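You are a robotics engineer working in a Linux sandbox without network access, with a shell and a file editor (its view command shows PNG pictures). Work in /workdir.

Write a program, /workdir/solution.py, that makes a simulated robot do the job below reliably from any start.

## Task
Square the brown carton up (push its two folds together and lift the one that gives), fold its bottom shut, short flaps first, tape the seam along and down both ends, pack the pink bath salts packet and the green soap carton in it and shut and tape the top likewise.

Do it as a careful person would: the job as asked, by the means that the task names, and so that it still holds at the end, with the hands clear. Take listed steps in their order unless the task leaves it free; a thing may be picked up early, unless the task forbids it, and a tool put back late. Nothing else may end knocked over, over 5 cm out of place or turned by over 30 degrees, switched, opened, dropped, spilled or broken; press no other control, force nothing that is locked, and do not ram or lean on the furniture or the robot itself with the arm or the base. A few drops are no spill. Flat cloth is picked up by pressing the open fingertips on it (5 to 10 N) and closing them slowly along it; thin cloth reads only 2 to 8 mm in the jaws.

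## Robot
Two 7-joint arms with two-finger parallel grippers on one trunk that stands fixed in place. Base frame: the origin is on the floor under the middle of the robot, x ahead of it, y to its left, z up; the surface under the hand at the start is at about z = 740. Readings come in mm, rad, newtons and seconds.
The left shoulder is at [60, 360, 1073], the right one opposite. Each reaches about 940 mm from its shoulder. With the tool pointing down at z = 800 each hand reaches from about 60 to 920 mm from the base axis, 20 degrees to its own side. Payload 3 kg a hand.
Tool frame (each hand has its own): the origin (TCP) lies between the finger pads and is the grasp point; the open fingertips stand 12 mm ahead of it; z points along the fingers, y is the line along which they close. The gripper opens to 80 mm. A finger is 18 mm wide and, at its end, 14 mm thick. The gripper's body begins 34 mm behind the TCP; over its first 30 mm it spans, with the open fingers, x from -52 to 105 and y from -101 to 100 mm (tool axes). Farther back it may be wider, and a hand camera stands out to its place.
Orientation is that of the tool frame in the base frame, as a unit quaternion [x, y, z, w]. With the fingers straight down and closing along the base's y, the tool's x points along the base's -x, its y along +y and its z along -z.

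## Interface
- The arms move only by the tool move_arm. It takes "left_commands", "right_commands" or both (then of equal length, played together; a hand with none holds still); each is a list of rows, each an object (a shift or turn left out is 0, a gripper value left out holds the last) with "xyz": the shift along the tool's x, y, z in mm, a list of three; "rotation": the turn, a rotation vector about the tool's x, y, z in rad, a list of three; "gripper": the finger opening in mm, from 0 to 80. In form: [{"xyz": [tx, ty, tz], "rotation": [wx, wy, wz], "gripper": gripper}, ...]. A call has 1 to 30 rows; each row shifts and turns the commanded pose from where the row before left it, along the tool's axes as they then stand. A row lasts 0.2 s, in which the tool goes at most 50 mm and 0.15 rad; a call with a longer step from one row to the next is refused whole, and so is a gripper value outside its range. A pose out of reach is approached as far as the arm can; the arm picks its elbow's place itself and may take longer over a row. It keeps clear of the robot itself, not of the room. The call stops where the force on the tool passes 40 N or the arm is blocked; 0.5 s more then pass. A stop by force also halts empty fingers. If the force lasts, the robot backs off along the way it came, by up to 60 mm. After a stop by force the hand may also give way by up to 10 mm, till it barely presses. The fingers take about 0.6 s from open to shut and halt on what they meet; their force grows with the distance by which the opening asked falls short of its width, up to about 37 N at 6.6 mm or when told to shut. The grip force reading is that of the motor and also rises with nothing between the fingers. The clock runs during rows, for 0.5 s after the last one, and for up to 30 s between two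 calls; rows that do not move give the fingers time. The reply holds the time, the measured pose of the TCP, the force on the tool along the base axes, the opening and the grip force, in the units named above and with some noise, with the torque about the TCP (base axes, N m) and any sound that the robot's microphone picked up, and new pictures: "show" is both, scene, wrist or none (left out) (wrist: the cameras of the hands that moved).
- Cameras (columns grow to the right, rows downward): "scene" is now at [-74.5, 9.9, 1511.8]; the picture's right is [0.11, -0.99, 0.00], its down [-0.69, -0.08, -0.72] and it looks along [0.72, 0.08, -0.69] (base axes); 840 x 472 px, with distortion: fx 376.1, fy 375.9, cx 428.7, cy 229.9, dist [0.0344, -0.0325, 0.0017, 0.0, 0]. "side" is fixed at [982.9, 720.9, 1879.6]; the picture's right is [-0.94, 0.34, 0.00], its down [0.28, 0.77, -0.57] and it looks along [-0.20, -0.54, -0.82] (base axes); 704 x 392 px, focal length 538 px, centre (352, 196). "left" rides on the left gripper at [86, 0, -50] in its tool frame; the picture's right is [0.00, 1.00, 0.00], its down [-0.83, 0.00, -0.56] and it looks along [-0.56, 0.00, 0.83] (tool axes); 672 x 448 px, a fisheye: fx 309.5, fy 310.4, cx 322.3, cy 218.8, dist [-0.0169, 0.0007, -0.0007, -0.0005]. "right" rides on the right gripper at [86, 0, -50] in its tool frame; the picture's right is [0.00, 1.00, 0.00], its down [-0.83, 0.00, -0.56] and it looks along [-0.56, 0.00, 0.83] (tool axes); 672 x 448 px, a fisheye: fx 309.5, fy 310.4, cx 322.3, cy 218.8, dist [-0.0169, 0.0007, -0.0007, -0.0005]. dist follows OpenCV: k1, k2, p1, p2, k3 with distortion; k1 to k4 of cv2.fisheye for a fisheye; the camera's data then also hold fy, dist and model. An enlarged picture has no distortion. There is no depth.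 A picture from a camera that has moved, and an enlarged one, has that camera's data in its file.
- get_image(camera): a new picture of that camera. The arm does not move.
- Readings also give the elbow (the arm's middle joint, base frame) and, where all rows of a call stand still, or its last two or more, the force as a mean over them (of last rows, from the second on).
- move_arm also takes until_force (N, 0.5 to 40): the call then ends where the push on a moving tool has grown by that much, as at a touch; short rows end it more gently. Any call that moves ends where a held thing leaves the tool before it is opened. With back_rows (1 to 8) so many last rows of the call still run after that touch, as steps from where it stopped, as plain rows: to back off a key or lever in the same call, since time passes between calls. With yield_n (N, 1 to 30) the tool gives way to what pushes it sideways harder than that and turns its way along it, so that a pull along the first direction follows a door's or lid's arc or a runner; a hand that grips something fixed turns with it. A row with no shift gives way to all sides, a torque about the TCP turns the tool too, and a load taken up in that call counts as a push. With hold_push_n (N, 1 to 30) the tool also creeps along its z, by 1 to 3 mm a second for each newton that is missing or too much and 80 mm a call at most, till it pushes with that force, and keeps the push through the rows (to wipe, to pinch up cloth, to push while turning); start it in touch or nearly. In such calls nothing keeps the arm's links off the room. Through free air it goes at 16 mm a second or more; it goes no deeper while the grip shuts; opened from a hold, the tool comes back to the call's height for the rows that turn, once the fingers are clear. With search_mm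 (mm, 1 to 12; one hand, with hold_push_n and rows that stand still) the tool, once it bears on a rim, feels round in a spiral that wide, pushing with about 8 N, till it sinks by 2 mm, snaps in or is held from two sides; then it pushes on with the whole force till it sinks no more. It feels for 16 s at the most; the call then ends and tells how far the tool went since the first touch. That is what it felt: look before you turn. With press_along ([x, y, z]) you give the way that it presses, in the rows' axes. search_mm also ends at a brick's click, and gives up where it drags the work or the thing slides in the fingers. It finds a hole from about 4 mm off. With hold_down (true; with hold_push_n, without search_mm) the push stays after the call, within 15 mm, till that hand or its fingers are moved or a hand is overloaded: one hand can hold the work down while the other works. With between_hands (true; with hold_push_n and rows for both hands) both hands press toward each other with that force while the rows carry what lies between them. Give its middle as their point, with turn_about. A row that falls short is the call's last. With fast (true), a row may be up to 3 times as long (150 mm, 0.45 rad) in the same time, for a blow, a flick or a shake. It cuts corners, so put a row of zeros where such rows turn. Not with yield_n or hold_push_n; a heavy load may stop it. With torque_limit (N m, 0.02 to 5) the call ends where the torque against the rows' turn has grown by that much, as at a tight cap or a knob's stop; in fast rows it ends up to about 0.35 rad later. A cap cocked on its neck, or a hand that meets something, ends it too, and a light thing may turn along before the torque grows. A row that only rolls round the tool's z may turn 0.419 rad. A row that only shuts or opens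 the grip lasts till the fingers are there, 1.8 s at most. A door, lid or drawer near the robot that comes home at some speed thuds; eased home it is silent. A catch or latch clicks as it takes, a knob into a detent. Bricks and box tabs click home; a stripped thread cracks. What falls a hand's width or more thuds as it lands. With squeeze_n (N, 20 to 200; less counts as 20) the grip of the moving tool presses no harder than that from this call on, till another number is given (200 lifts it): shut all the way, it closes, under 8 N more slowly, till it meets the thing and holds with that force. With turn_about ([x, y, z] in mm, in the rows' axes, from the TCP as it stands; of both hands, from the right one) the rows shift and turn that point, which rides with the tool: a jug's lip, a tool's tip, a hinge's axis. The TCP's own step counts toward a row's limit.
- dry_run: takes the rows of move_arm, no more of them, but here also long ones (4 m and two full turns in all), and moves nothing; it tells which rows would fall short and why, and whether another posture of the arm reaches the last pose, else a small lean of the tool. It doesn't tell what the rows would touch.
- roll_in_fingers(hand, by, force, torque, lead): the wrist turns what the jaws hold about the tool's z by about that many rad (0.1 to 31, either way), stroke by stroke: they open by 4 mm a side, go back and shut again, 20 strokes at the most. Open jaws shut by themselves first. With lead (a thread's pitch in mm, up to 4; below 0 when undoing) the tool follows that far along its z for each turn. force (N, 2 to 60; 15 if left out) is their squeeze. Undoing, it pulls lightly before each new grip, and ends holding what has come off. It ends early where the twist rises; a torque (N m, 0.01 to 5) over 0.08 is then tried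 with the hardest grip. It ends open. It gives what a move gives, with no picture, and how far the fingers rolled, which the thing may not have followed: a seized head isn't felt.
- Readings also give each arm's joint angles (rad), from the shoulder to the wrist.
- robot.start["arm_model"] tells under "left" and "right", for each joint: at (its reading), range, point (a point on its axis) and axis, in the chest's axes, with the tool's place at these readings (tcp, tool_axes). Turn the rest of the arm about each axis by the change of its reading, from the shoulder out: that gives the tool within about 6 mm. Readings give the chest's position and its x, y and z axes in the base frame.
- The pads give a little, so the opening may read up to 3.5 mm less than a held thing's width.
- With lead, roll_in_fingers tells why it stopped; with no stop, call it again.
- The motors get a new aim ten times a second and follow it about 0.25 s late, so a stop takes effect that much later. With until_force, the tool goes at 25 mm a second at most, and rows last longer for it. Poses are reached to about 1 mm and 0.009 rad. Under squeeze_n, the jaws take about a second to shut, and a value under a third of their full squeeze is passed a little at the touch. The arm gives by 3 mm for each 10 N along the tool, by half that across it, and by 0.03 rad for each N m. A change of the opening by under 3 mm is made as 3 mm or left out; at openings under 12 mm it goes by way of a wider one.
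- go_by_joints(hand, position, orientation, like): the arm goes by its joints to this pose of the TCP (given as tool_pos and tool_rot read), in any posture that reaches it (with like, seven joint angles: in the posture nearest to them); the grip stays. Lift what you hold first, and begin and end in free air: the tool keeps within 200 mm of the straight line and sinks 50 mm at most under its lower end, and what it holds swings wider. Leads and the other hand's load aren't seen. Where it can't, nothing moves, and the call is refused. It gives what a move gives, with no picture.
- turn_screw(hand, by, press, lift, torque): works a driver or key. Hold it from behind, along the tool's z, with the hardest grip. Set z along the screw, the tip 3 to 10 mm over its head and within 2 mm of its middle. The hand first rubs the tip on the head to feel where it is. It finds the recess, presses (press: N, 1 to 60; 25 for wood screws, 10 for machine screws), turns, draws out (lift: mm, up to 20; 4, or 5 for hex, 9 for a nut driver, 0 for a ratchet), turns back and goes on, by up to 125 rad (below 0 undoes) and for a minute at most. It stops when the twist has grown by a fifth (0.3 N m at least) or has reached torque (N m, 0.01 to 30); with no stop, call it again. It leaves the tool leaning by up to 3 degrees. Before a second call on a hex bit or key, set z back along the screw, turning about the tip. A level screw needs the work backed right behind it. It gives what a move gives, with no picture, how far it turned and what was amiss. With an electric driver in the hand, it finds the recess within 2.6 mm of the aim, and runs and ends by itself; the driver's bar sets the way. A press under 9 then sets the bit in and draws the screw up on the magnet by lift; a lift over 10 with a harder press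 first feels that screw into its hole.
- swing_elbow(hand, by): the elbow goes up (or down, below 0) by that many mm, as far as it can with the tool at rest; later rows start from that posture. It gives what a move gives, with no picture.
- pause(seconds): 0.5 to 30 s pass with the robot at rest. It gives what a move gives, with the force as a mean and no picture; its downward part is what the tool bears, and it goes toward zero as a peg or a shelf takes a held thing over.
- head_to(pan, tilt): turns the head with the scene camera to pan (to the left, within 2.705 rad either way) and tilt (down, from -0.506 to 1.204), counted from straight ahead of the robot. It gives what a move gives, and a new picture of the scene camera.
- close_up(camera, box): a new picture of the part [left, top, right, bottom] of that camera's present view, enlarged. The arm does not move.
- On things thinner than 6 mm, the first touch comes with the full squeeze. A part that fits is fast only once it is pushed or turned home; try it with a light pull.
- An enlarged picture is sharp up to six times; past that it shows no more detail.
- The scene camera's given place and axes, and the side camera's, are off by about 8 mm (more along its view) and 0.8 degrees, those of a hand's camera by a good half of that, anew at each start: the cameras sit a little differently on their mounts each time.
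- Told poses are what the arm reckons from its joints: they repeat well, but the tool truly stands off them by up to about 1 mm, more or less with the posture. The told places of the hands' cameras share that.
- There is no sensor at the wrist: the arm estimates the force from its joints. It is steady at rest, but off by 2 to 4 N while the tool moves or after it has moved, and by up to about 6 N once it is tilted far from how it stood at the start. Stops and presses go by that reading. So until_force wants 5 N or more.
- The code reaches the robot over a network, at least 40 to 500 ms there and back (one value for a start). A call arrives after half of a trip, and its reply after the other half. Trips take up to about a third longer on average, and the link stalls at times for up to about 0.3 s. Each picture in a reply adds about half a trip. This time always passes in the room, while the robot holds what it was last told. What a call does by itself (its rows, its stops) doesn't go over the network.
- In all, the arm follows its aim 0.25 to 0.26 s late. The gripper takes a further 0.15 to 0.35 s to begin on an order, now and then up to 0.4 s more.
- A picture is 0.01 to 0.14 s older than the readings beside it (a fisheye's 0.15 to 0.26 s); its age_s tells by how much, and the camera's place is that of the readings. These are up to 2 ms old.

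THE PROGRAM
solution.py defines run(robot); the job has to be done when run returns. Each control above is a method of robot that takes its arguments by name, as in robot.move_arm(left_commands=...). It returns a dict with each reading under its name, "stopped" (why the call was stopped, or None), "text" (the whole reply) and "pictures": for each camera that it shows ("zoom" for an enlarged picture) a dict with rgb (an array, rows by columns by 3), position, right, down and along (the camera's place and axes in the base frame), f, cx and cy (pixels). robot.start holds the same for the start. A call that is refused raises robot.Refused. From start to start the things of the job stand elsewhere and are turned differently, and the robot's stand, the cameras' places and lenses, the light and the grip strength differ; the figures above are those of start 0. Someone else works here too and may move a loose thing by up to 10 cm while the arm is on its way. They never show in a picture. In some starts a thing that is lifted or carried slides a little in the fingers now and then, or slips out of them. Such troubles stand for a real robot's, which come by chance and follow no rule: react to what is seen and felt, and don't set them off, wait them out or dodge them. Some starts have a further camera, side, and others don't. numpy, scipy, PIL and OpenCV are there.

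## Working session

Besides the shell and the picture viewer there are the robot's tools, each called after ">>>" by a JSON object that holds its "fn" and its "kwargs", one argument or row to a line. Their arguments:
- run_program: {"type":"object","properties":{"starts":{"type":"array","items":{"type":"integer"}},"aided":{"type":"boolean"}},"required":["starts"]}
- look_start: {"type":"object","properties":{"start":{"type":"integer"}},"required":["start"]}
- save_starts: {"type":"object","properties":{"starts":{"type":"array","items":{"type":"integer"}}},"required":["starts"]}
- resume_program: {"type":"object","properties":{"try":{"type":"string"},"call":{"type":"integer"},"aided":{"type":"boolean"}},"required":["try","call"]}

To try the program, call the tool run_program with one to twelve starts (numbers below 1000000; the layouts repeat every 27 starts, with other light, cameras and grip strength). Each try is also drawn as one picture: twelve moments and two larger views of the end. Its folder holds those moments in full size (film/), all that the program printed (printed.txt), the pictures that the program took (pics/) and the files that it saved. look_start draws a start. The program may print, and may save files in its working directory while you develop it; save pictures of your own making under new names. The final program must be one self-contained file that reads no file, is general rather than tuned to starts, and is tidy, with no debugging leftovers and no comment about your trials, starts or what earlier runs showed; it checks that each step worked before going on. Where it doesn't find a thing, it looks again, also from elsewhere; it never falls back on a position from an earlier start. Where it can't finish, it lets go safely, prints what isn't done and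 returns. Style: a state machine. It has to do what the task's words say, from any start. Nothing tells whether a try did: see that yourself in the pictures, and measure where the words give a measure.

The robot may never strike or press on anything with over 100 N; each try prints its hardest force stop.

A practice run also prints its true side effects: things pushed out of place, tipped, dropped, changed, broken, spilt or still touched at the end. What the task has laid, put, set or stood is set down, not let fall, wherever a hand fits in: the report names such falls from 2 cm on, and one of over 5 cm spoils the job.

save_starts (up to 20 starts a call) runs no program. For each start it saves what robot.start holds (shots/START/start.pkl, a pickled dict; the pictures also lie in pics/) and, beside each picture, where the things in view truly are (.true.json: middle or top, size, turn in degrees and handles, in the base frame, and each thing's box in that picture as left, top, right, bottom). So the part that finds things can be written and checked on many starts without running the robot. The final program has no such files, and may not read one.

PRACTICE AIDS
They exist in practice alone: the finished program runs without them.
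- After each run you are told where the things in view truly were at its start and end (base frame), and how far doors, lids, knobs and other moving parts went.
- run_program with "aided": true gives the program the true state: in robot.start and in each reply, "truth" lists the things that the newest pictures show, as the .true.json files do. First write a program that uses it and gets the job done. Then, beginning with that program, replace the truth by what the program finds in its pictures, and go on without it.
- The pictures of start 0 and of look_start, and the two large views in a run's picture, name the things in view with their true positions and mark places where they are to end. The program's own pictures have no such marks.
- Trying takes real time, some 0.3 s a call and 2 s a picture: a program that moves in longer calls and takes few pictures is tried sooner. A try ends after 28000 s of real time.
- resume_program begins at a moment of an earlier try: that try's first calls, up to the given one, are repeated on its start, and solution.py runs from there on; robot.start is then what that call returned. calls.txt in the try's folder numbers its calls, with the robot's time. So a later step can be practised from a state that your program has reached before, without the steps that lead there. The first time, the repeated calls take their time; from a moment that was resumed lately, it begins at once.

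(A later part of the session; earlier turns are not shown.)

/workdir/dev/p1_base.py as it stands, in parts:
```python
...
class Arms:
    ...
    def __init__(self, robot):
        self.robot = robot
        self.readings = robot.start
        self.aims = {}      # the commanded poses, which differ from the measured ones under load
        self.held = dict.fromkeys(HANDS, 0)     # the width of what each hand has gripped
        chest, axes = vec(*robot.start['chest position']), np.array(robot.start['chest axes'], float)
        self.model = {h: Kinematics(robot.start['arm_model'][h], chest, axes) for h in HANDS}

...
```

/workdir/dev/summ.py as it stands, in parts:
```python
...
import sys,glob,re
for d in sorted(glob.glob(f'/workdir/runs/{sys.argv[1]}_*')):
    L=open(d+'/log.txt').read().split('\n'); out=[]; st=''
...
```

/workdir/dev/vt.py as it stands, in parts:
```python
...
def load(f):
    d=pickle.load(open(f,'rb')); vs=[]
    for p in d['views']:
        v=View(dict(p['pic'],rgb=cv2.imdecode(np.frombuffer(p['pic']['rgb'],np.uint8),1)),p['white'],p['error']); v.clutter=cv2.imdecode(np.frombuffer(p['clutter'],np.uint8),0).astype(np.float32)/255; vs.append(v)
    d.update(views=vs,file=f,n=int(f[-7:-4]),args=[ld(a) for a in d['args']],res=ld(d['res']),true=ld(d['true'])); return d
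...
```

>>> {"fn": "run_program", "kwargs": {
  "starts": [100,101,102,103,104,105,106,107,108,109,110,111]
}}

```text
start 100: the program ran to its end; ended at 672 s after 308 calls; force stops 0; side effects: none; picture: runs/089_start100/film.png
truly, at the start (base frame, mm): brown carton middle [657.0, -44.0, 742.0], turned -80.0 degrees; pink bath salts packet middle [800.0, 167.0, 761.0], turned 73.0 degrees; brown carton inside top [613.0, -52.0, 818.0], turned -80.0 degrees; green soap carton middle [666.0, 152.0, 756.0], turned -123.0 degrees; brown carton back bottom flap middle [595.0, -207.0, 751.0], turned to 0.0 degrees (shut 90.0, open 0.0); brown carton right bottom flap middle [604.0, -236.0, 744.0], turned to -0.0 degrees (shut 90.0, open 0.0); brown carton front bottom flap middle [569.0, -59.0, 742.0], turned to 0.0 degrees (shut 90.0, open 0.0); brown carton back wall middle [682.0, -192.0, 751.0], turned to 178.0 degrees (shut 90.0, open 0.0); brown carton left bottom flap middle [568.0, -29.0, 748.0], turned to 0.0 degrees (shut 90.0, open 0.0); brown carton right wall middle [687.0, -222.0, 744.0], turned to 2.0 degrees (shut 90.0, open 0.0); brown carton left wall middle [652.0, -14.0, 748.0], turned to 2.0 degrees (shut 90.0, open 0.0); brown carton back top flap middle [770.0, -177.0, 751.0], turned to 0.0 degrees (shut 90.0, open 0.0); brown carton left top flap middle [736.0, 0.0, 748.0], turned to 0.0 degrees (shut 90.0, open 0.0); brown carton front top flap middle [744.0, -29.0, 742.0], turned to 0.0 degrees (shut 90.0, open 0.0)
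truly, at the end (base frame, mm): brown carton middle [658.0, -146.0, 792.0], turned 160.0 degrees; pink bath salts packet middle [688.0, -60.0, 764.0], turned 69.0 degrees; brown carton inside top [685.0, -74.0, 748.0], turned 160.0 degrees; green soap carton middle [687.0, -58.0, 801.0], turned -110.0 degrees
truly, parts that move: brown carton back bottom flap turns from 90 (shut) to 0 (open) degrees: 0 at the start, 0 to 90.4 on the way, 90 at the end; brown carton right bottom flap turns from 90 (shut) to 0 (open) degrees: -0 at the start, -0 to 165.2 on the way, 91 at the end; brown carton front bottom flap turns from 90 (shut) to 0 (open) degrees: 0 at the start, 0 to 90.4 on the way, 90 at the end; brown carton back wall turns from 90 (shut) to 0 (open) degrees: 178 at the start, 45 to 178 on the way, 92.2 at the end; brown carton left bottom flap turns from 90 (shut) to 0 (open) degrees: 0 at the start, 0 to 152.8 on the way, 89.7 at the end; brown carton right wall turns from 90 (shut) to 0 (open) degrees: 2 at the start, 2 to 135 on the way, 87.8 at the end; brown carton left wall turns from 90 (shut) to 0 (open) degrees: 2 at the start, 2 to 135 on the way, 87.8 at the end; brown carton back top flap turns from 90 (shut) to 0 (open) degrees: 0 at the start, -53.5 to 90.4 on the way, 90.4 at the end
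tape: 213 mm along the seam, 64 and 62 mm down the ends
pack: the arm was stopped: stopped in row 5 (left hand): the force on the tool changed by as much as was asked; the commanded pose now lies on the row's line, as far along as the tool got
tape: 213 mm along the seam, 90 and 90 mm down the ends
The carton is packed, and taped at the bottom and the top.

start 101: the program ran to its end; ended at 656 s after 297 calls; force stops 0; side effects: none; picture: runs/089_start101/film.png
truly, at the start (base frame, mm): brown carton middle [633.0, -106.0, 742.0], turned -63.0 degrees; pink bath salts packet middle [677.0, 111.0, 761.0], turned -134.0 degrees; brown carton inside top [593.0, -126.0, 818.0], turned -63.0 degrees; green soap carton middle [556.0, 143.0, 756.0], turned 163.0 degrees; brown carton front bottom flap middle [554.0, -146.0, 742.0], turned to 0.0 degrees (shut 90.0, open 0.0); brown carton left bottom flap middle [544.0, -118.0, 748.0], turned to 0.0 degrees (shut 90.0, open 0.0); brown carton back bottom flap middle [622.0, -280.0, 751.0], turned to 0.0 degrees (shut 90.0, open 0.0); brown carton left wall middle [619.0, -79.0, 748.0], turned to 2.0 degrees (shut 90.0, open 0.0); brown carton back wall middle [701.0, -240.0, 751.0], turned to 178.0 degrees (shut 90.0, open 0.0); brown carton left top flap middle [695.0, -41.0, 748.0], turned to 0.0 degrees (shut 90.0, open 0.0); brown carton front top flap middle [712.0, -66.0, 742.0], turned to 0.0 degrees (shut 90.0, open 0.0); brown carton back top flap middle [780.0, -199.0, 751.0], turned to 0.0 degrees (shut 90.0, open 0.0); red tape gun middle [645.0, -495.0, 769.0], turned 14.0 degrees
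truly, at the end (base frame, mm): brown carton middle [658.0, -146.0, 792.0], turned 160.0 degrees; pink bath salts packet middle [685.0, -62.0, 764.0], turned -111.0 degrees; brown carton inside top [684.0, -74.0, 748.0], turned 160.0 degrees; green soap carton middle [686.0, -61.0, 801.0], turned -109.0 degrees; red tape gun middle [648.0, -494.0, 769.0], turned 13.0 degrees
truly, parts that move: brown carton front bottom flap turns from 90 (shut) to 0 (open) degrees: 0 at the start, -2.4 to 90.3 on the way, 90 at the end; brown carton left bottom flap turns from 90 (shut) to 0 (open) degrees: 0 at the start, 0 to 158.5 on the way, 89.7 at the end; brown carton back bottom flap turns from 90 (shut) to 0 (open) degrees: 0 at the start, 0 to 90.4 on the way, 90 at the end; brown carton left wall turns from 90 (shut) to 0 (open) degrees: 2 at the start, 2 to 135 on the way, 87.4 at the end; brown carton back wall turns from 90 (shut) to 0 (open) degrees: 178 at the start, 45 to 178 on the way, 92.6 at the end; brown carton left top flap turns from 90 (shut) to 0 (open) degrees: 0 at the start, -26.3 to 158.8 on the way, 90.7 at the end; brown carton front top flap turns from 90 (shut) to 0 (open) degrees: 0 at the start, -54.6 to 90.4 on the way, 90.3 at the end; brown carton back top flap turns from 90 (shut) to 0 (open) degrees: 0 at the start, -54.1 to 90.4 on the way, 90.4 at the end
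tape: 213 mm along the seam, 62 and 62 mm down the ends
tape: 213 mm along the seam, 90 and 90 mm down the ends
The carton is packed, and taped at the bottom and the top.

start 102: the program ran to its end; ended at 729 s after 312 calls; force stops 0; side effects: none; picture: runs/089_start102/film.png
truly, at the start (base frame, mm): brown carton middle [697.0, -31.0, 742.0], turned -86.0 degrees; pink bath salts packet middle [852.0, 167.0, 761.0], turned -4.0 degrees; brown carton inside top [653.0, -34.0, 818.0], turned -86.0 degrees; green soap carton middle [716.0, 250.0, 756.0], turned -151.0 degrees; brown carton back bottom flap middle [618.0, -186.0, 751.0], turned to 0.0 degrees (shut 90.0, open 0.0); brown carton back wall middle [707.0, -181.0, 751.0], turned to 178.0 degrees (shut 90.0, open 0.0); brown carton back top flap middle [795.0, -175.0, 751.0], turned to 0.0 degrees (shut 90.0, open 0.0); red tape gun middle [789.0, -429.0, 769.0], turned 20.0 degrees; brown carton front bottom flap middle [609.0, -37.0, 742.0], turned to 0.0 degrees (shut 90.0, open 0.0); brown carton left bottom flap middle [611.0, -6.0, 748.0], turned to 0.0 degrees (shut 90.0, open 0.0); brown carton left wall middle [696.0, -1.0, 748.0], turned to 2.0 degrees (shut 90.0, open 0.0); brown carton front top flap middle [786.0, -25.0, 742.0], turned to 0.0 degrees (shut 90.0, open 0.0); brown carton left top flap middle [780.0, 4.0, 748.0], turned to 0.0 degrees (shut 90.0, open 0.0)
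truly, at the end (base frame, mm): brown carton middle [660.0, -144.0, 792.0], turned 160.0 degrees; pink bath salts packet middle [686.0, -61.0, 764.0], turned 70.0 degrees; brown carton inside top [686.0, -72.0, 748.0], turned 160.0 degrees; green soap carton middle [688.0, -60.0, 801.0], turned -110.0 degrees
truly, parts that move: brown carton back bottom flap turns from 90 (shut) to 0 (open) degrees: 0 at the start, 0 to 90.4 on the way, 90 at the end; brown carton back wall turns from 90 (shut) to 0 (open) degrees: 178 at the start, 45 to 178 on the way, 92.5 at the end; brown carton back top flap turns from 90 (shut) to 0 (open) degrees: 0 at the start, -55.3 to 90.4 on the way, 90.4 at the end; brown carton front bottom flap turns from 90 (shut) to 0 (open) degrees: 0 at the start, -2.2 to 90.4 on the way, 90 at the end; brown carton left bottom flap turns from 90 (shut) to 0 (open) degrees: 0 at the start, 0 to 159.3 on the way, 89.7 at the end; brown carton left wall turns from 90 (shut) to 0 (open) degrees: 2 at the start, 2 to 135 on the way, 87.5 at the end; brown carton front top flap turns from 90 (shut) to 0 (open) degrees: 0 at the start, -53.8 to 90.4 on the way, 90.3 at the end; brown carton left top flap turns from 90 (shut) to 0 (open) degrees: 0 at the start, -25.1 to 159.4 on the way, 91.2 at the end
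clear_space: the held thing has slipped out of the fingers
tape: 213 mm along the seam, 62 and 62 mm down the ends
tape: 213 mm along the seam, 90 and 90 mm down the ends
The carton is packed, and taped at the bottom and the top.

start 103: the program ran to its end; ended at 792 s after 341 calls; force stops 1, the hardest at 40 N; side effects: none; picture: runs/089_start103/film.png
truly, at the start (base frame, mm): brown carton middle [634.0, -224.0, 742.0], turned -87.0 degrees; pink bath salts packet middle [833.0, 138.0, 761.0], turned 56.0 degrees; brown carton inside top [589.0, -226.0, 818.0], turned -87.0 degrees; green soap carton middle [715.0, 94.0, 756.0], turned 107.0 degrees; brown carton back bottom flap middle [552.0, -378.0, 751.0], turned to 0.0 degrees (shut 90.0, open 0.0); brown carton right bottom flap middle [558.0, -408.0, 744.0], turned to -0.0 degrees (shut 90.0, open 0.0); brown carton front bottom flap middle [545.0, -229.0, 742.0], turned to 0.0 degrees (shut 90.0, open 0.0); brown carton back wall middle [641.0, -374.0, 751.0], turned to 178.0 degrees (shut 90.0, open 0.0); brown carton left bottom flap middle [547.0, -198.0, 748.0], turned to 0.0 degrees (shut 90.0, open 0.0); brown carton right wall middle [642.0, -404.0, 744.0], turned to 2.0 degrees (shut 90.0, open 0.0); brown carton left wall middle [632.0, -194.0, 748.0], turned to 2.0 degrees (shut 90.0, open 0.0); brown carton back top flap middle [730.0, -370.0, 751.0], turned to 0.0 degrees (shut 90.0, open 0.0); brown carton right top flap middle [727.0, -400.0, 744.0], turned to -0.0 degrees (shut 90.0, open 0.0); brown carton front top flap middle [722.0, -220.0, 742.0], turned to 0.0 degrees (shut 90.0, open 0.0); brown carton left top flap middle [717.0, -190.0, 748.0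], turned to 0.0 degrees (shut 90.0, open 0.0)
truly, at the end (base frame, mm): brown carton middle [660.0, -200.0, 792.0], turned 160.0 degrees; pink bath salts packet middle [688.0, -117.0, 764.0], turned 70.0 degrees; brown carton inside top [687.0, -128.0, 748.0], turned 160.0 degrees; green soap carton middle [687.0, -116.0, 801.0], turned -110.0 degrees
truly, parts that move: brown carton back bottom flap turns from 90 (shut) to 0 (open) degrees: 0 at the start, 0 to 90.4 on the way, 90 at the end; brown carton right bottom flap turns from 90 (shut) to 0 (open) degrees: -0 at the start, -0 to 158.1 on the way, 89.7 at the end; brown carton front bottom flap turns from 90 (shut) to 0 (open) degrees: 0 at the start, -2 to 90.4 on the way, 90 at the end; brown carton back wall turns from 90 (shut) to 0 (open) degrees: 178 at the start, 45 to 178 on the way, 92.5 at the end; brown carton left bottom flap turns from 90 (shut) to 0 (open) degrees: 0 at the start, 0 to 159.4 on the way, 89.7 at the end; brown carton right wall turns from 90 (shut) to 0 (open) degrees: 2 at the start, 2 to 135 on the way, 87.5 at the end; brown carton left wall turns from 90 (shut) to 0 (open) degrees: 2 at the start, 2 to 135 on the way, 87.5 at the end; brown carton back top flap turns from 90 (shut) to 0 (open) degrees: 0 at the start, -54.7 to 90.4 on the way, 90.4 at the end
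tape: 213 mm along the seam, 62 and 62 mm down the ends
tape_seam: the arm was stopped: stopped in row 8 (right hand): the force on the tool passed its limit at 40 N (the readings are from after the stop); the commanded pose is now the measured one
tape: 4 mm along the seam, 4 and 90 mm down the ends
tape: 213 mm along the seam, 90 and 90 mm down the ends
The carton is packed, and taped at the bottom and the top.

start 104: the program ran to its end; ended at 654 s after 293 calls; force stops 0; side effects: none; picture: runs/089_start104/film.png
truly, at the start (base frame, mm): brown carton middle [707.0, -59.0, 742.0], turned -84.0 degrees; pink bath salts packet middle [591.0, 343.0, 761.0], turned -2.0 degrees; brown carton inside top [662.0, -64.0, 818.0], turned -84.0 degrees; green soap carton middle [613.0, 168.0, 756.0], turned -48.0 degrees; brown carton front bottom flap middle [619.0, -69.0, 742.0], turned to 0.0 degrees (shut 90.0, open 0.0); brown carton back bottom flap middle [634.0, -218.0, 751.0], turned to 0.0 degrees (shut 90.0, open 0.0); brown carton left bottom flap middle [619.0, -38.0, 748.0], turned to 0.0 degrees (shut 90.0, open 0.0); brown carton right bottom flap middle [641.0, -247.0, 744.0], turned to -0.0 degrees (shut 90.0, open 0.0); brown carton back wall middle [723.0, -208.0, 751.0], turned to 178.0 degrees (shut 90.0, open 0.0); brown carton left wall middle [704.0, -29.0, 748.0], turned to 2.0 degrees (shut 90.0, open 0.0); brown carton left top flap middle [788.0, -20.0, 748.0], turned to 0.0 degrees (shut 90.0, open 0.0); brown carton front top flap middle [795.0, -50.0, 742.0], turned to 0.0 degrees (shut 90.0, open 0.0); brown carton back top flap middle [811.0, -199.0, 751.0], turned to 0.0 degrees (shut 90.0, open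 0.0); red tape gun middle [722.0, -407.0, 769.0], turned 1.0 degrees
truly, at the end (base frame, mm): brown carton middle [657.0, -145.0, 792.0], turned 160.0 degrees; pink bath salts packet middle [684.0, -61.0, 764.0], turned 70.0 degrees; brown carton inside top [684.0, -73.0, 748.0], turned 160.0 degrees; green soap carton middle [685.0, -59.0, 801.0], turned 69.0 degrees
truly, parts that move: brown carton front bottom flap turns from 90 (shut) to 0 (open) degrees: 0 at the start, 0 to 90.3 on the way, 90 at the end; brown carton back bottom flap turns from 90 (shut) to 0 (open) degrees: 0 at the start, 0 to 90.4 on the way, 90 at the end; brown carton left bottom flap turns from 90 (shut) to 0 (open) degrees: 0 at the start, 0 to 158.7 on the way, 89.7 at the end; brown carton right bottom flap turns from 90 (shut) to 0 (open) degrees: -0 at the start, -0 to 160.5 on the way, 89.7 at the end; brown carton back wall turns from 90 (shut) to 0 (open) degrees: 178 at the start, 45 to 178 on the way, 92.6 at the end; brown carton left wall turns from 90 (shut) to 0 (open) degrees: 2 at the start, 2 to 135 on the way, 87.4 at the end; brown carton left top flap turns from 90 (shut) to 0 (open) degrees: 0 at the start, -26.3 to 162.5 on the way, 92.8 at the end; brown carton front top flap turns from 90 (shut) to 0 (open) degrees: 0 at the start, -55.2 to 90.4 on the way, 90.3 at the end
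tape: 213 mm along the seam, 62 and 62 mm down the ends
pack: the arm was stopped: stopped in row 5 (left hand): the force on the tool changed by as much as was asked; the commanded pose now lies on the row's line, as far along as the tool got
tape: 213 mm along the seam, 90 and 90 mm down the ends
The carton is packed, and taped at the bottom and the top.

start 105: the program ran to its end; ended at 785 s after 314 calls; force stops 0; side effects: none; picture: runs/089_start105/film.png
truly, at the start (base frame, mm): brown carton middle [652.0, -198.0, 742.0], turned -76.0 degrees; pink bath salts packet middle [656.0, 150.0, 761.0], turned -25.0 degrees; brown carton inside top [609.0, -208.0, 818.0], turned -76.0 degrees; green soap carton middle [696.0, -9.0, 756.0], turned -17.0 degrees; brown carton back bottom flap middle [601.0, -364.0, 751.0], turned to 0.0 degrees (shut 90.0, open 0.0); brown carton right bottom flap middle [612.0, -393.0, 744.0], turned to -0.0 degrees (shut 90.0, open 0.0); brown carton back wall middle [688.0, -343.0, 751.0], turned to 178.0 degrees (shut 90.0, open 0.0); brown carton right wall middle [695.0, -373.0, 744.0], turned to 2.0 degrees (shut 90.0, open 0.0); brown carton front bottom flap middle [566.0, -219.0, 742.0], turned to 0.0 degrees (shut 90.0, open 0.0); brown carton left bottom flap middle [563.0, -188.0, 748.0], turned to 0.0 degrees (shut 90.0, open 0.0); brown carton left wall middle [645.0, -168.0, 748.0], turned to 2.0 degrees (shut 90.0, open 0.0); brown carton back top flap middle [774.0, -323.0, 751.0], turned to 0.0 degrees (shut 90.0, open 0.0); brown carton right top flap middle [777.0, -353.0, 744.0], turned to -0.0 degrees (shut 90.0, open 0.0); red tape gun middle [736.0, -569.0, 769.0], turned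 25.0 degrees; brown carton left top flap middle [728.0, -148.0, 748.0], turned to 0.0 degrees (shut 90.0, open 0.0); brown carton front top flap middle [739.0, -177.0, 742.0], turned to 0.0 degrees (shut 90.0, open 0.0)
truly, at the end (base frame, mm): brown carton middle [631.0, -180.0, 792.0], turned 159.0 degrees; pink bath salts packet middle [659.0, -95.0, 764.0], turned 69.0 degrees; brown carton inside top [658.0, -108.0, 748.0], turned 159.0 degrees; green soap carton middle [659.0, -95.0, 801.0], turned 70.0 degrees
truly, parts that move: brown carton back bottom flap turns from 90 (shut) to 0 (open) degrees: 0 at the start, 0 to 90.4 on the way, 90 at the end; brown carton right bottom flap turns from 90 (shut) to 0 (open) degrees: -0 at the start, -0 to 161.3 on the way, 89.7 at the end; brown carton back wall turns from 90 (shut) to 0 (open) degrees: 178 at the start, 45 to 178 on the way, 92.6 at the end; brown carton right wall turns from 90 (shut) to 0 (open) degrees: 2 at the start, 2 to 135 on the way, 87.4 at the end; brown carton front bottom flap turns from 90 (shut) to 0 (open) degrees: 0 at the start, -1.1 to 90.3 on the way, 90 at the end; brown carton left bottom flap turns from 90 (shut) to 0 (open) degrees: 0 at the start, 0 to 155.8 on the way, 89.7 at the end; brown carton left wall turns from 90 (shut) to 0 (open) degrees: 2 at the start, 2 to 135 on the way, 87.4 at the end; brown carton back top flap turns from 90 (shut) to 0 (open) degrees: 0 at the start, -54.4 to 90.4 on the way, 90.4 at the end
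tape: 213 mm along the seam, 62 and 62 mm down the ends
pack: the fingers did not close on the pink packet
tape: 213 mm along the seam, 90 and 90 mm down the ends
The carton is packed, and taped at the bottom and the top.

start 106: the program ran to its end; ended at 710 s after 298 calls; force stops 0; side effects: none; picture: runs/089_start106/film.png
truly, at the start (base frame, mm): brown carton middle [663.0, -218.0, 742.0], turned -72.0 degrees; pink bath salts packet middle [850.0, 65.0, 761.0], turned -155.0 degrees; brown carton inside top [621.0, -232.0, 818.0], turned -72.0 degrees; green soap carton middle [602.0, -4.0, 756.0], turned -22.0 degrees; brown carton back bottom flap middle [624.0, -388.0, 751.0], turned to 0.0 degrees (shut 90.0, open 0.0); brown carton front bottom flap middle [579.0, -245.0, 742.0], turned to 0.0 degrees (shut 90.0, open 0.0); brown carton left bottom flap middle [573.0, -215.0, 748.0], turned to 0.0 degrees (shut 90.0, open 0.0); brown carton back wall middle [708.0, -361.0, 751.0], turned to 178.0 degrees (shut 90.0, open 0.0); brown carton left wall middle [654.0, -190.0, 748.0], turned to 2.0 degrees (shut 90.0, open 0.0); brown carton back top flap middle [793.0, -334.0, 751.0], turned to 0.0 degrees (shut 90.0, open 0.0); brown carton front top flap middle [748.0, -192.0, 742.0], turned to 0.0 degrees (shut 90.0, open 0.0); brown carton left top flap middle [735.0, -164.0, 748.0], turned to 0.0 degrees (shut 90.0, open 0.0); red tape gun middle [741.0, -604.0, 769.0], turned -17.0 degrees
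truly, at the end (base frame, mm): brown carton middle [659.0, -200.0, 792.0], turned 160.0 degrees; pink bath salts packet middle [686.0, -115.0, 764.0], turned 70.0 degrees; brown carton inside top [685.0, -128.0, 748.0], turned 160.0 degrees; green soap carton middle [686.0, -114.0, 801.0], turned 70.0 degrees
truly, parts that move: brown carton back bottom flap turns from 90 (shut) to 0 (open) degrees: 0 at the start, 0 to 90.4 on the way, 90 at the end; brown carton front bottom flap turns from 90 (shut) to 0 (open) degrees: 0 at the start, -1.3 to 90.3 on the way, 90 at the end; brown carton left bottom flap turns from 90 (shut) to 0 (open) degrees: 0 at the start, 0 to 158.5 on the way, 89.7 at the end; brown carton back wall turns from 90 (shut) to 0 (open) degrees: 178 at the start, 45 to 178 on the way, 92.6 at the end; brown carton left wall turns from 90 (shut) to 0 (open) degrees: 2 at the start, 2 to 135 on the way, 87.4 at the end; brown carton back top flap turns from 90 (shut) to 0 (open) degrees: 0 at the start, -54 to 90.4 on the way, 90.4 at the end; brown carton front top flap turns from 90 (shut) to 0 (open) degrees: 0 at the start, -54.8 to 90.4 on the way, 90.3 at the end; brown carton left top flap turns from 90 (shut) to 0 (open) degrees: 0 at the start, -25.3 to 161.4 on the way, 92.4 at the end
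tape: 213 mm along the seam, 62 and 62 mm down the ends
tape: 213 mm along the seam, 90 and 90 mm down the ends
The carton is packed, and taped at the bottom and the top.

start 107: the program ran to its end; ended at 702 s after 298 calls; force stops 0; side effects: none; picture: runs/089_start107/film.png
truly, at the start (base frame, mm): brown carton middle [709.0, -189.0, 742.0], turned -79.0 degrees; pink bath salts packet middle [810.0, 132.0, 761.0], turned 109.0 degrees; brown carton inside top [665.0, -197.0, 818.0], turned -79.0 degrees; green soap carton middle [629.0, 41.0, 756.0], turned -71.0 degrees; brown carton left bottom flap middle [620.0, -175.0, 748.0], turned to 0.0 degrees (shut 90.0, open 0.0); brown carton front bottom flap middle [621.0, -205.0, 742.0], turned to 0.0 degrees (shut 90.0, open 0.0); brown carton back bottom flap middle [649.0, -352.0, 751.0], turned to 0.0 degrees (shut 90.0, open 0.0); brown carton left wall middle [703.0, -159.0, 748.0], turned to 2.0 degrees (shut 90.0, open 0.0); brown carton back wall middle [736.0, -336.0, 751.0], turned to 178.0 degrees (shut 90.0, open 0.0); brown carton left top flap middle [787.0, -143.0, 748.0], turned to 0.0 degrees (shut 90.0, open 0.0); brown carton front top flap middle [796.0, -172.0, 742.0], turned to 0.0 degrees (shut 90.0, open 0.0); brown carton back top flap middle [824.0, -320.0, 751.0], turned to 0.0 degrees (shut 90.0, open 0.0)
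truly, at the end (base frame, mm): brown carton middle [660.0, -199.0, 792.0], turned 160.0 degrees; pink bath salts packet middle [687.0, -114.0, 764.0], turned -110.0 degrees; brown carton inside top [686.0, -126.0, 748.0], turned 160.0 degrees; green soap carton middle [689.0, -113.0, 801.0], turned 69.0 degrees
truly, parts that move: brown carton left bottom flap turns from 90 (shut) to 0 (open) degrees: 0 at the start, 0 to 157.3 on the way, 89.7 at the end; brown carton front bottom flap turns from 90 (shut) to 0 (open) degrees: 0 at the start, -1.7 to 90.4 on the way, 90 at the end; brown carton back bottom flap turns from 90 (shut) to 0 (open) degrees: 0 at the start, 0 to 90.3 on the way, 90 at the end; brown carton left wall turns from 90 (shut) to 0 (open) degrees: 2 at the start, 2 to 135 on the way, 87.5 at the end; brown carton back wall turns from 90 (shut) to 0 (open) degrees: 178 at the start, 45 to 178 on the way, 92.6 at the end; brown carton left top flap turns from 90 (shut) to 0 (open) degrees: 0 at the start, -25.4 to 160.5 on the way, 91.6 at the end; brown carton front top flap turns from 90 (shut) to 0 (open) degrees: 0 at the start, -54.7 to 90.4 on the way, 90.3 at the end; brown carton back top flap turns from 90 (shut) to 0 (open) degrees: 0 at the start, -53.8 to 90.4 on the way, 90.4 at the end
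tape: 213 mm along the seam, 62 and 62 mm down the ends
tape: 213 mm along the seam, 90 and 90 mm down the ends
The carton is packed, and taped at the bottom and the top.

start 108: the program ran to its end; ended at 827 s after 322 calls; force stops 0; side effects: none; picture: runs/089_start108/film.png
truly, at the start (base frame, mm): brown carton middle [662.0, -4.0, 742.0], turned -84.0 degrees; pink bath salts packet middle [844.0, 250.0, 761.0], turned -119.0 degrees; brown carton inside top [617.0, -9.0, 818.0], turned -84.0 degrees; green soap carton middle [839.0, 110.0, 756.0], turned 48.0 degrees; brown carton back bottom flap middle [588.0, -162.0, 751.0], turned to 0.0 degrees (shut 90.0, open 0.0); brown carton back wall middle [677.0, -153.0, 751.0], turned to 178.0 degrees (shut 90.0, open 0.0); brown carton front bottom flap middle [573.0, -13.0, 742.0], turned to 0.0 degrees (shut 90.0, open 0.0); brown carton left bottom flap middle [574.0, 17.0, 748.0], turned to 0.0 degrees (shut 90.0, open 0.0); brown carton back top flap middle [765.0, -145.0, 751.0], turned to 0.0 degrees (shut 90.0, open 0.0); brown carton left wall middle [659.0, 26.0, 748.0], turned to 2.0 degrees (shut 90.0, open 0.0); brown carton front top flap middle [750.0, 4.0, 742.0], turned to 0.0 degrees (shut 90.0, open 0.0); brown carton left top flap middle [743.0, 34.0, 748.0], turned to 0.0 degrees (shut 90.0, open 0.0)
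truly, at the end (base frame, mm): brown carton middle [678.0, -143.0, 792.0], turned 160.0 degrees; pink bath salts packet middle [706.0, -58.0, 764.0], turned -111.0 degrees; brown carton inside top [705.0, -71.0, 748.0], turned 160.0 degrees; green soap carton middle [706.0, -60.0, 801.0], turned 70.0 degrees
truly, parts that move: brown carton back bottom flap turns from 90 (shut) to 0 (open) degrees: 0 at the start, 0 to 90.4 on the way, 90 at the end; brown carton back wall turns from 90 (shut) to 0 (open) degrees: 178 at the start, 45 to 178 on the way, 92.5 at the end; brown carton front bottom flap turns from 90 (shut) to 0 (open) degrees: 0 at the start, -2.1 to 90.4 on the way, 90 at the end; brown carton left bottom flap turns from 90 (shut) to 0 (open) degrees: 0 at the start, 0 to 164.2 on the way, 90.9 at the end; brown carton back top flap turns from 90 (shut) to 0 (open) degrees: 0 at the start, -54.2 to 90.4 on the way, 90.4 at the end; brown carton left wall turns from 90 (shut) to 0 (open) degrees: 2 at the start, 2 to 135 on the way, 87.5 at the end; brown carton front top flap turns from 90 (shut) to 0 (open) degrees: 0 at the start, -54.2 to 90.4 on the way, 90.3 at the end; brown carton left top flap turns from 90 (shut) to 0 (open) degrees: 0 at the start, -25.2 to 156 on the way, 90.7 at the end
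tape: 213 mm along the seam, 62 and 62 mm down the ends
tape: 213 mm along the seam, 90 and 90 mm down the ends
The carton is packed, and taped at the bottom and the top.

start 109: the program ran to its end; ended at 684 s after 301 calls; force stops 0; side effects: none; picture: runs/089_start109/film.png
truly, at the start (base frame, mm): brown carton middle [629.0, -193.0, 742.0], turned -80.0 degrees; pink bath salts packet middle [625.0, 48.0, 761.0], turned 55.0 degrees; brown carton inside top [585.0, -200.0, 818.0], turned -80.0 degrees; green soap carton middle [518.0, 118.0, 756.0], turned 81.0 degrees; brown carton back bottom flap middle [566.0, -356.0, 751.0], turned to 0.0 degrees (shut 90.0, open 0.0); brown carton front bottom flap middle [541.0, -208.0, 742.0], turned to 0.0 degrees (shut 90.0, open 0.0); brown carton left bottom flap middle [540.0, -177.0, 748.0], turned to 0.0 degrees (shut 90.0, open 0.0); brown carton right bottom flap middle [575.0, -385.0, 744.0], turned to -0.0 degrees (shut 90.0, open 0.0); brown carton back wall middle [654.0, -340.0, 751.0], turned to 178.0 degrees (shut 90.0, open 0.0); brown carton left wall middle [623.0, -163.0, 748.0], turned to 2.0 degrees (shut 90.0, open 0.0); brown carton back top flap middle [742.0, -325.0, 751.0], turned to 0.0 degrees (shut 90.0, open 0.0); brown carton left top flap middle [707.0, -149.0, 748.0], turned to 0.0 degrees (shut 90.0, open 0.0); brown carton front top flap middle [716.0, -178.0, 742.0], turned to 0.0 degrees (shut 90.0, open 0.0); brown carton right top flap middle [743.0, -356.0, 744.0], turned to -0.0 degrees (shut 90.0, open 0.0); red tape gun middle [671.0, -532.0, 769.0], turned 36.0 degrees
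truly, at the end (base frame, mm): brown carton middle [641.0, -144.0, 792.0], turned 159.0 degrees; pink bath salts packet middle [667.0, -61.0, 764.0], turned 68.0 degrees; brown carton inside top [668.0, -72.0, 748.0], turned 159.0 degrees; green soap carton middle [669.0, -58.0, 801.0], turned 69.0 degrees; red tape gun middle [673.0, -530.0, 769.0], turned 35.0 degrees
truly, parts that move: brown carton back bottom flap turns from 90 (shut) to 0 (open) degrees: 0 at the start, 0 to 90.4 on the way, 90 at the end; brown carton front bottom flap turns from 90 (shut) to 0 (open) degrees: 0 at the start, -1.5 to 90.4 on the way, 90 at the end; brown carton left bottom flap turns from 90 (shut) to 0 (open) degrees: 0 at the start, 0 to 159.6 on the way, 89.7 at the end; brown carton right bottom flap turns from 90 (shut) to 0 (open) degrees: -0 at the start, -0 to 159.1 on the way, 89.7 at the end; brown carton back wall turns from 90 (shut) to 0 (open) degrees: 178 at the start, 45 to 178 on the way, 92.6 at the end; brown carton left wall turns from 90 (shut) to 0 (open) degrees: 2 at the start, 2 to 135 on the way, 87.4 at the end; brown carton back top flap turns from 90 (shut) to 0 (open) degrees: 0 at the start, -54 to 90.4 on the way, 90.4 at the end; brown carton left top flap turns from 90 (shut) to 0 (open) degrees: 0 at the start, -26.1 to 159.8 on the way, 91.3 at the end
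tape: 213 mm along the seam, 62 and 62 mm down the ends
tape: 213 mm along the seam, 90 and 90 mm down the ends
The carton is packed, and taped at the bottom and the top.

start 110: the program ran to its end; ended at 667 s after 296 calls; force stops 0; side effects: none; picture: runs/089_start110/film.png
truly, at the start (base frame, mm): brown carton middle [705.0, -175.0, 742.0], turned -90.0 degrees; pink bath salts packet middle [881.0, 32.0, 761.0], turned -58.0 degrees; brown carton inside top [660.0, -175.0, 818.0], turned -90.0 degrees; green soap carton middle [578.0, 64.0, 756.0], turned 20.0 degrees; brown carton back bottom flap middle [616.0, -325.0, 751.0], turned to 0.0 degrees (shut 90.0, open 0.0); brown carton right bottom flap middle [620.0, -355.0, 744.0], turned to -0.0 degrees (shut 90.0, open 0.0); brown carton back wall middle [705.0, -325.0, 751.0], turned to 178.0 degrees (shut 90.0, open 0.0); brown carton front bottom flap middle [616.0, -175.0, 742.0], turned to 0.0 degrees (shut 90.0, open 0.0); brown carton left bottom flap middle [620.0, -145.0, 748.0], turned to 0.0 degrees (shut 90.0, open 0.0); brown carton left wall middle [705.0, -145.0, 748.0], turned to 2.0 degrees (shut 90.0, open 0.0); brown carton back top flap middle [794.0, -325.0, 751.0], turned to 0.0 degrees (shut 90.0, open 0.0); red tape gun middle [744.0, -586.0, 769.0], turned 10.0 degrees; brown carton front top flap middle [794.0, -175.0, 742.0], turned to 0.0 degrees (shut 90.0, open 0.0); brown carton left top flap middle [790.0, -145.0, 748.0], turned to 0.0 degrees (shut 90.0, open 0.0)
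truly, at the end (base frame, mm): brown carton middle [659.0, -202.0, 792.0], turned 160.0 degrees; pink bath salts packet middle [686.0, -117.0, 764.0], turned 69.0 degrees; brown carton inside top [686.0, -130.0, 748.0], turned 160.0 degrees; green soap carton middle [687.0, -117.0, 801.0], turned 69.0 degrees
truly, parts that move: brown carton back bottom flap turns from 90 (shut) to 0 (open) degrees: 0 at the start, 0 to 90.4 on the way, 90 at the end; brown carton right bottom flap turns from 90 (shut) to 0 (open) degrees: -0 at the start, -0 to 158.5 on the way, 89.7 at the end; brown carton back wall turns from 90 (shut) to 0 (open) degrees: 178 at the start, 45 to 178 on the way, 92.5 at the end; brown carton front bottom flap turns from 90 (shut) to 0 (open) degrees: 0 at the start, -1.4 to 90.4 on the way, 90 at the end; brown carton left bottom flap turns from 90 (shut) to 0 (open) degrees: 0 at the start, 0 to 161.3 on the way, 89.7 at the end; brown carton left wall turns from 90 (shut) to 0 (open) degrees: 2 at the start, 2 to 135 on the way, 87.5 at the end; brown carton back top flap turns from 90 (shut) to 0 (open) degrees: 0 at the start, -53.2 to 90.4 on the way, 90.4 at the end; brown carton front top flap turns from 90 (shut) to 0 (open) degrees: 0 at the start, -54.2 to 90.4 on the way, 90.3 at the end
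tape: 213 mm along the seam, 62 and 62 mm down the ends
tape: 213 mm along the seam, 90 and 90 mm down the ends
The carton is packed, and taped at the bottom and the top.

start 111: the program ran to its end; ended at 770 s after 301 calls; force stops 0; side effects: none; picture: runs/089_start111/film.png
truly, at the start (base frame, mm): brown carton middle [704.0, -72.0, 742.0], turned -82.0 degrees; pink bath salts packet middle [759.0, 188.0, 761.0], turned 134.0 degrees; brown carton inside top [660.0, -78.0, 818.0], turned -82.0 degrees; green soap carton middle [636.0, 114.0, 756.0], turned -140.0 degrees; brown carton back bottom flap middle [638.0, -233.0, 751.0], turned to 0.0 degrees (shut 90.0, open 0.0); brown carton back wall middle [726.0, -220.0, 751.0], turned to 178.0 degrees (shut 90.0, open 0.0); red tape gun middle [736.0, -423.0, 769.0], turned 6.0 degrees; brown carton back top flap middle [814.0, -207.0, 751.0], turned to 0.0 degrees (shut 90.0, open 0.0); brown carton front bottom flap middle [616.0, -85.0, 742.0], turned to 0.0 degrees (shut 90.0, open 0.0); brown carton left bottom flap middle [616.0, -54.0, 748.0], turned to 0.0 degrees (shut 90.0, open 0.0); brown carton left wall middle [700.0, -42.0, 748.0], turned to 2.0 degrees (shut 90.0, open 0.0); brown carton front top flap middle [792.0, -59.0, 742.0], turned to 0.0 degrees (shut 90.0, open 0.0); brown carton left top flap middle [784.0, -30.0, 748.0], turned to 0.0 degrees (shut 90.0, open 0.0)
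truly, at the end (base frame, mm): brown carton middle [659.0, -145.0, 792.0], turned 160.0 degrees; pink bath salts packet middle [686.0, -60.0, 764.0], turned -110.0 degrees; brown carton inside top [686.0, -73.0, 748.0], turned 160.0 degrees; green soap carton middle [688.0, -59.0, 801.0], turned -110.0 degrees
truly, parts that move: brown carton back bottom flap turns from 90 (shut) to 0 (open) degrees: 0 at the start, 0 to 90.4 on the way, 90 at the end; brown carton back wall turns from 90 (shut) to 0 (open) degrees: 178 at the start, 45 to 178 on the way, 92.6 at the end; brown carton back top flap turns from 90 (shut) to 0 (open) degrees: 0 at the start, -53.8 to 90.4 on the way, 90.4 at the end; brown carton front bottom flap turns from 90 (shut) to 0 (open) degrees: 0 at the start, -1.3 to 90.4 on the way, 90 at the end; brown carton left bottom flap turns from 90 (shut) to 0 (open) degrees: 0 at the start, 0 to 159.1 on the way, 89.7 at the end; brown carton left wall turns from 90 (shut) to 0 (open) degrees: 2 at the start, 2 to 135 on the way, 87.4 at the end; brown carton front top flap turns from 90 (shut) to 0 (open) degrees: 0 at the start, -53.1 to 90.4 on the way, 90.3 at the end; brown carton left top flap turns from 90 (shut) to 0 (open) degrees: 0 at the start, -26.3 to 158.7 on the way, 91.1 at the end
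return_gun: the held thing has slipped out of the fingers
tape: 213 mm along the seam, 62 and 62 mm down the ends
tape: 213 mm along the seam, 90 and 90 mm down the ends
The carton is packed, and taped at the bottom and the top.
```

```bash
cd /workdir; cp solution.py solution_089.py.bak; ls runs/089_start103 runs/089_start103/film; ls runs/089_start103/pics | tail -30 | tr '\n' ' '
```

```text
runs/089_start103:
calls.txt
film
film.png
pics
printed.txt
solution.py

runs/089_start103/film:
00_0s.png
01_33s.png
02_60s.png
03_93s.png
04_124s.png
05_182s.png
06_230s.png
07_329s.png
08_415s.png
09_577s.png
10_679s.png
11_792s.png
330_zoom.json 330_zoom.png 331_zoom.json 331_zoom.png 332_zoom.json 332_zoom.png 333_zoom.json 333_zoom.png 336_zoom.json 336_zoom.png 339_zoom.json 339_zoom.png 347_zoom.json 347_zoom.png 348_zoom.json 348_zoom.png 354_zoom.json 354_zoom.png 363_zoom.json 363_zoom.png 382_zoom.json 382_zoom.png 383_zoom.json 383_zoom.png 384_zoom.json 384_zoom.png 387_zoom.json 387_zoom.png 391_zoom.json 391_zoom.png 
```

View /workdir/runs/089_start103/film.png

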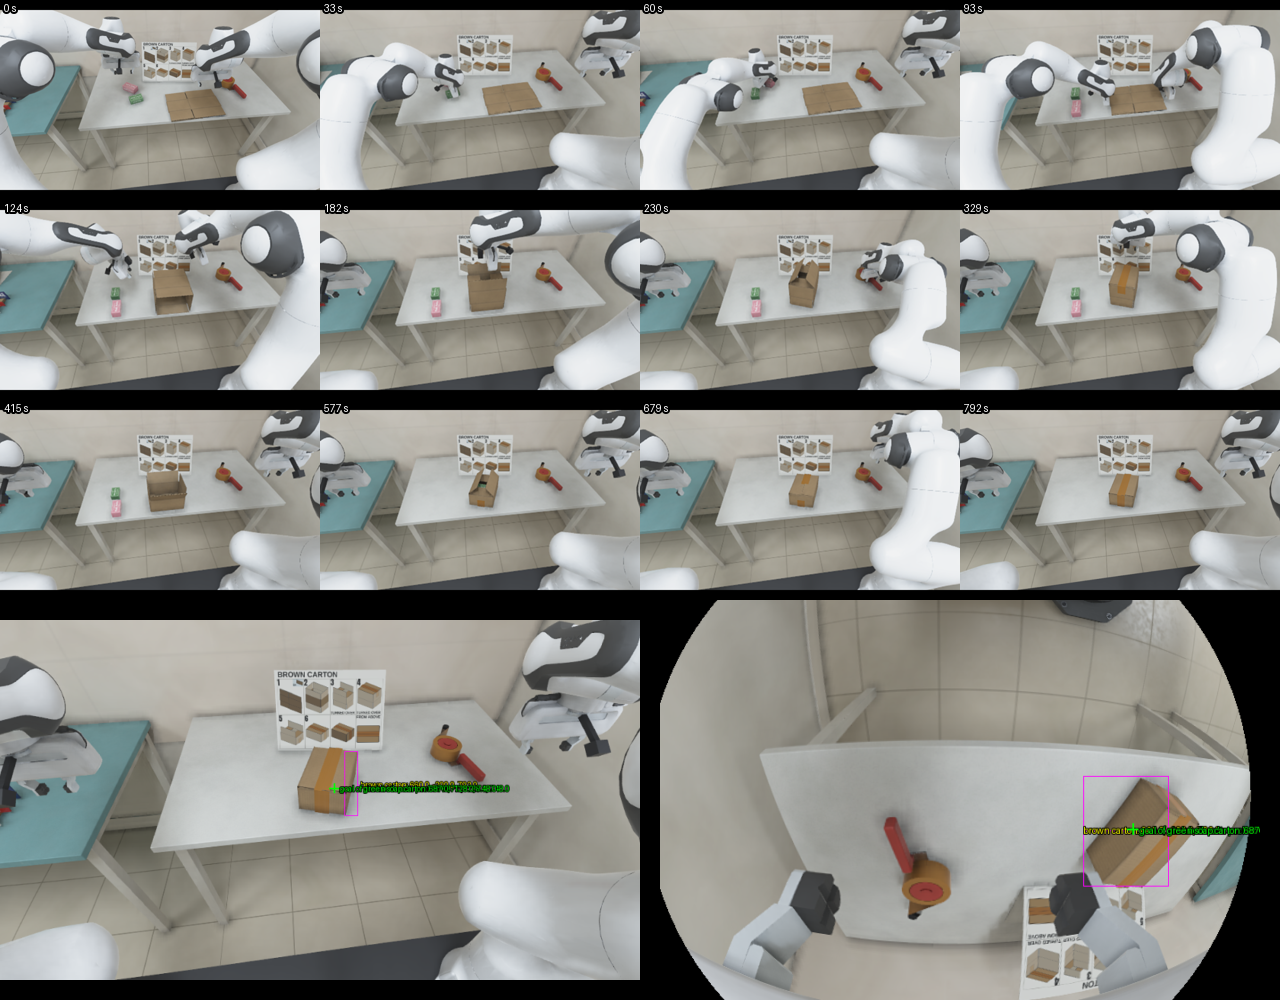

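```bash
cd /workdir/dev; cat > tapes.py <<'EOF'
# tapes.py RUN : montage of the tape checks (head + hand views: bottom, top) of each start
import sys,glob,json,cv2,numpy as np
rows=[]
for d in sorted(glob.glob(f'/workdir/runs/{sys.argv[1]}_*')):
    fs=sorted(glob.glob(d+'/pics/*_zoom.json')); z=[json.load(open(f))['position'][2] for f in fs]
    idx=[i for i in range(len(fs)) if z[i]<1100]
    ims=[]
    for i in (idx[0],idx[-1]) if idx else ():
        for k in (i-1,i):
            im=cv2.imread(fs[k][:-4]+'png'); ims.append(cv2.resize(im,(215,170),interpolation=cv2.INTER_AREA))
    while len(ims)<4: ims.append(np.zeros((170,215,3),np.uint8))
    r=np.hstack(ims); cv2.putText(r,d.split('start')[1],(3,18),0,0.6,(0,0,255),2); rows.append(np.pad(r,((0,4),(0,8),(0,0))))
if len(rows)%2: rows.append(rows[0]*0)
cv2.imwrite('/tmp/tapes.png',np.vstack([np.hstack(rows[i:i+2]) for i in range(0,len(rows),2)]))
EOF
head -c 300 ../runs/089_start103/pics/391_zoom.json; python3 tapes.py 089
```

```text
{"position": [-76.7, -10.4, 1508.3], "right": [-0.1187, -0.9929, 0.0], "down": [-0.7125, 0.0852, -0.6964], "along": [0.6915, -0.0827, -0.7176], "f": 1823.9, "cx": -380.7, "cy": 483.3, "age_s": 0.048}
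```

View /tmp/tapes.png

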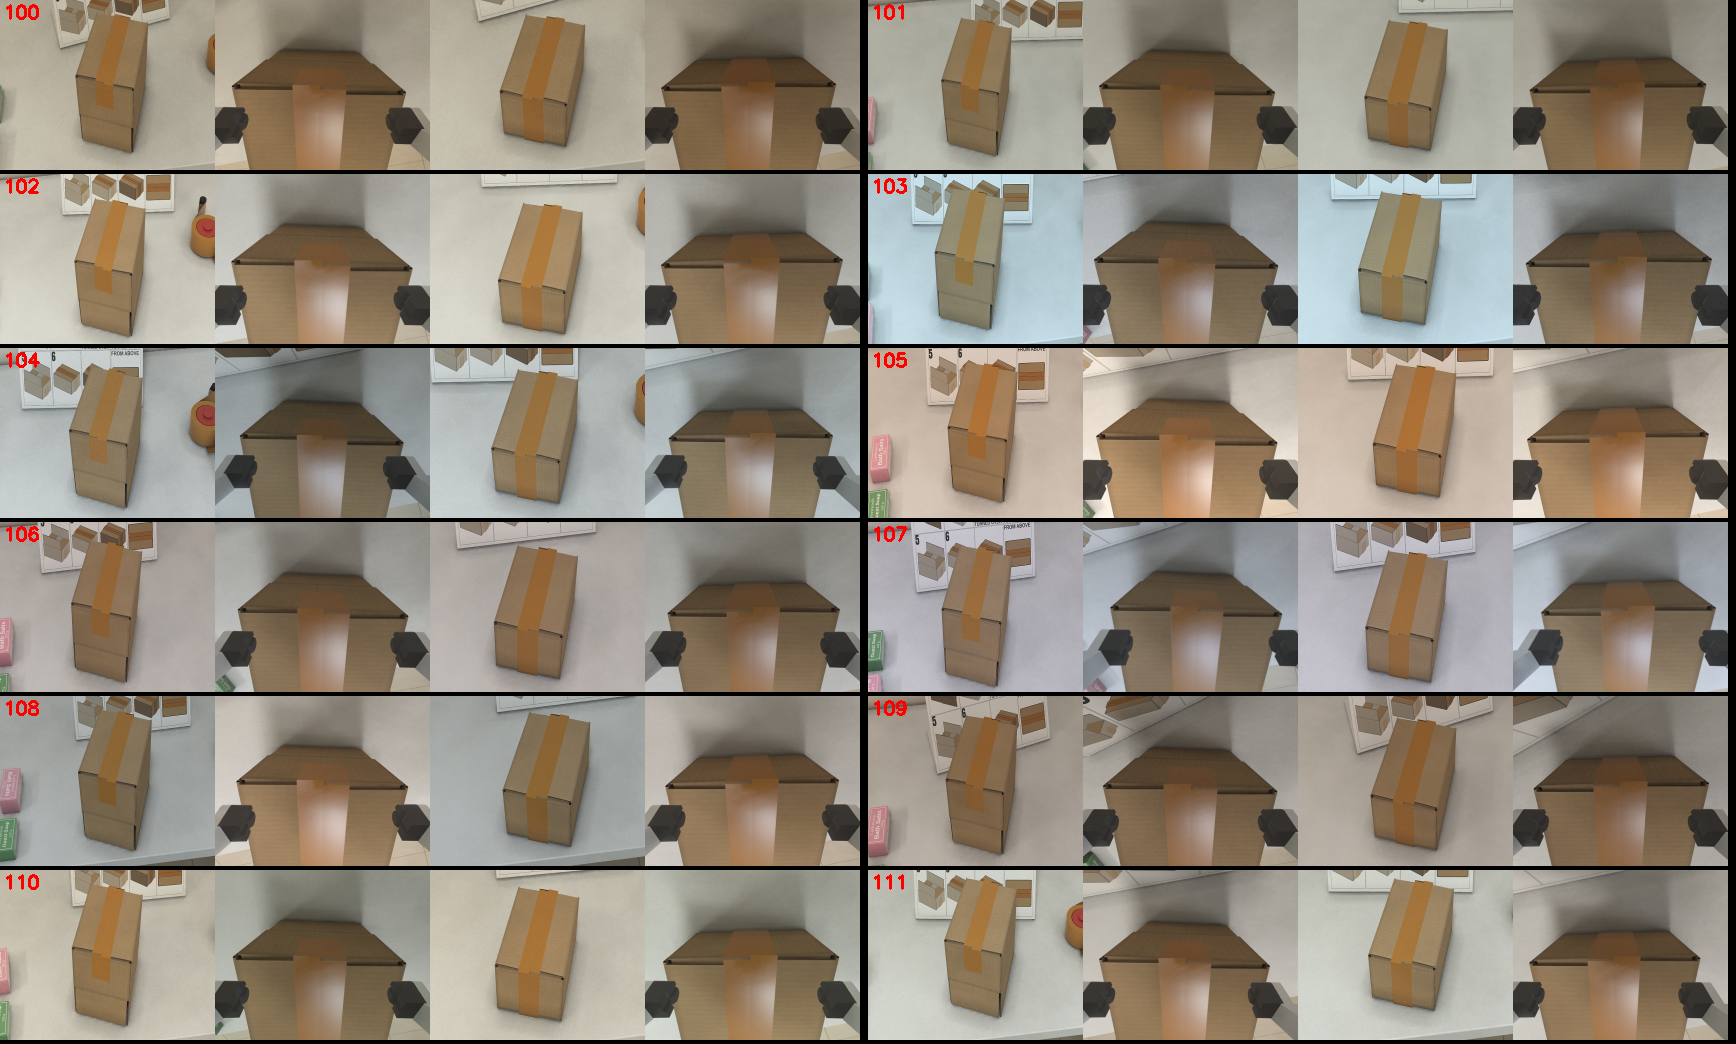

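```bash
cd /workdir/runs/089_start103; sed -n 262,312p calls.txt | awk '{printf "%s:%s:%s  ",$1,$2,$4}'; echo; ls pics | grep png | tail -24 | tr '\n' ' '
```

```text
262:606.8:move_arm  263:606.9:close_up  264:610.8:move_arm  265:613.7:move_arm  266:619.5:move_arm  267:620.9:move_arm  268:623.4:move_arm  269:626.4:move_arm  270:628.2:move_arm  271:628.3:close_up  272:630.6:move_arm  273:632.6:move_arm  274:634.3:move_arm  275:637.9:move_arm  276:639.3:move_arm  277:644.1:move_arm  278:648.0:move_arm  279:651.6:move_arm  280:652.9:move_arm  281:655.1:move_arm  282:657.7:move_arm  283:657.9:close_up  284:658.4:close_up  285:658.8:close_up  286:659.2:close_up  287:665.5:move_arm  288:667.1:move_arm  289:667.2:close_up  290:669.1:move_arm  291:674.3:move_arm  292:674.6:close_up  293:679.1:move_arm  294:681.3:move_arm  295:684.1:move_arm  296:685.9:move_arm  297:687.9:move_arm  298:694.4:move_arm  299:694.5:close_up  300:694.9:close_up  301:700.0:move_arm  302:701.0:move_arm  303:702.3:move_arm  304:703.9:move_arm  305:705.2:move_arm  306:705.3:close_up  307:709.8:move_arm  308:712.9:move_arm  309:718.7:move_arm  310:720.1:move_arm  311:722.6:move_arm  312:724.8:move_arm  
273_zoom.png 274_zoom.png 284_zoom.png 293_zoom.png 294_zoom.png 301_zoom.png 302_zoom.png 308_zoom.png 317_zoom.png 330_zoom.png 331_zoom.png 332_zoom.png 333_zoom.png 336_zoom.png 339_zoom.png 347_zoom.png 348_zoom.png 354_zoom.png 363_zoom.png 382_zoom.png 383_zoom.png 384_zoom.png 387_zoom.png 391_zoom.png 
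```

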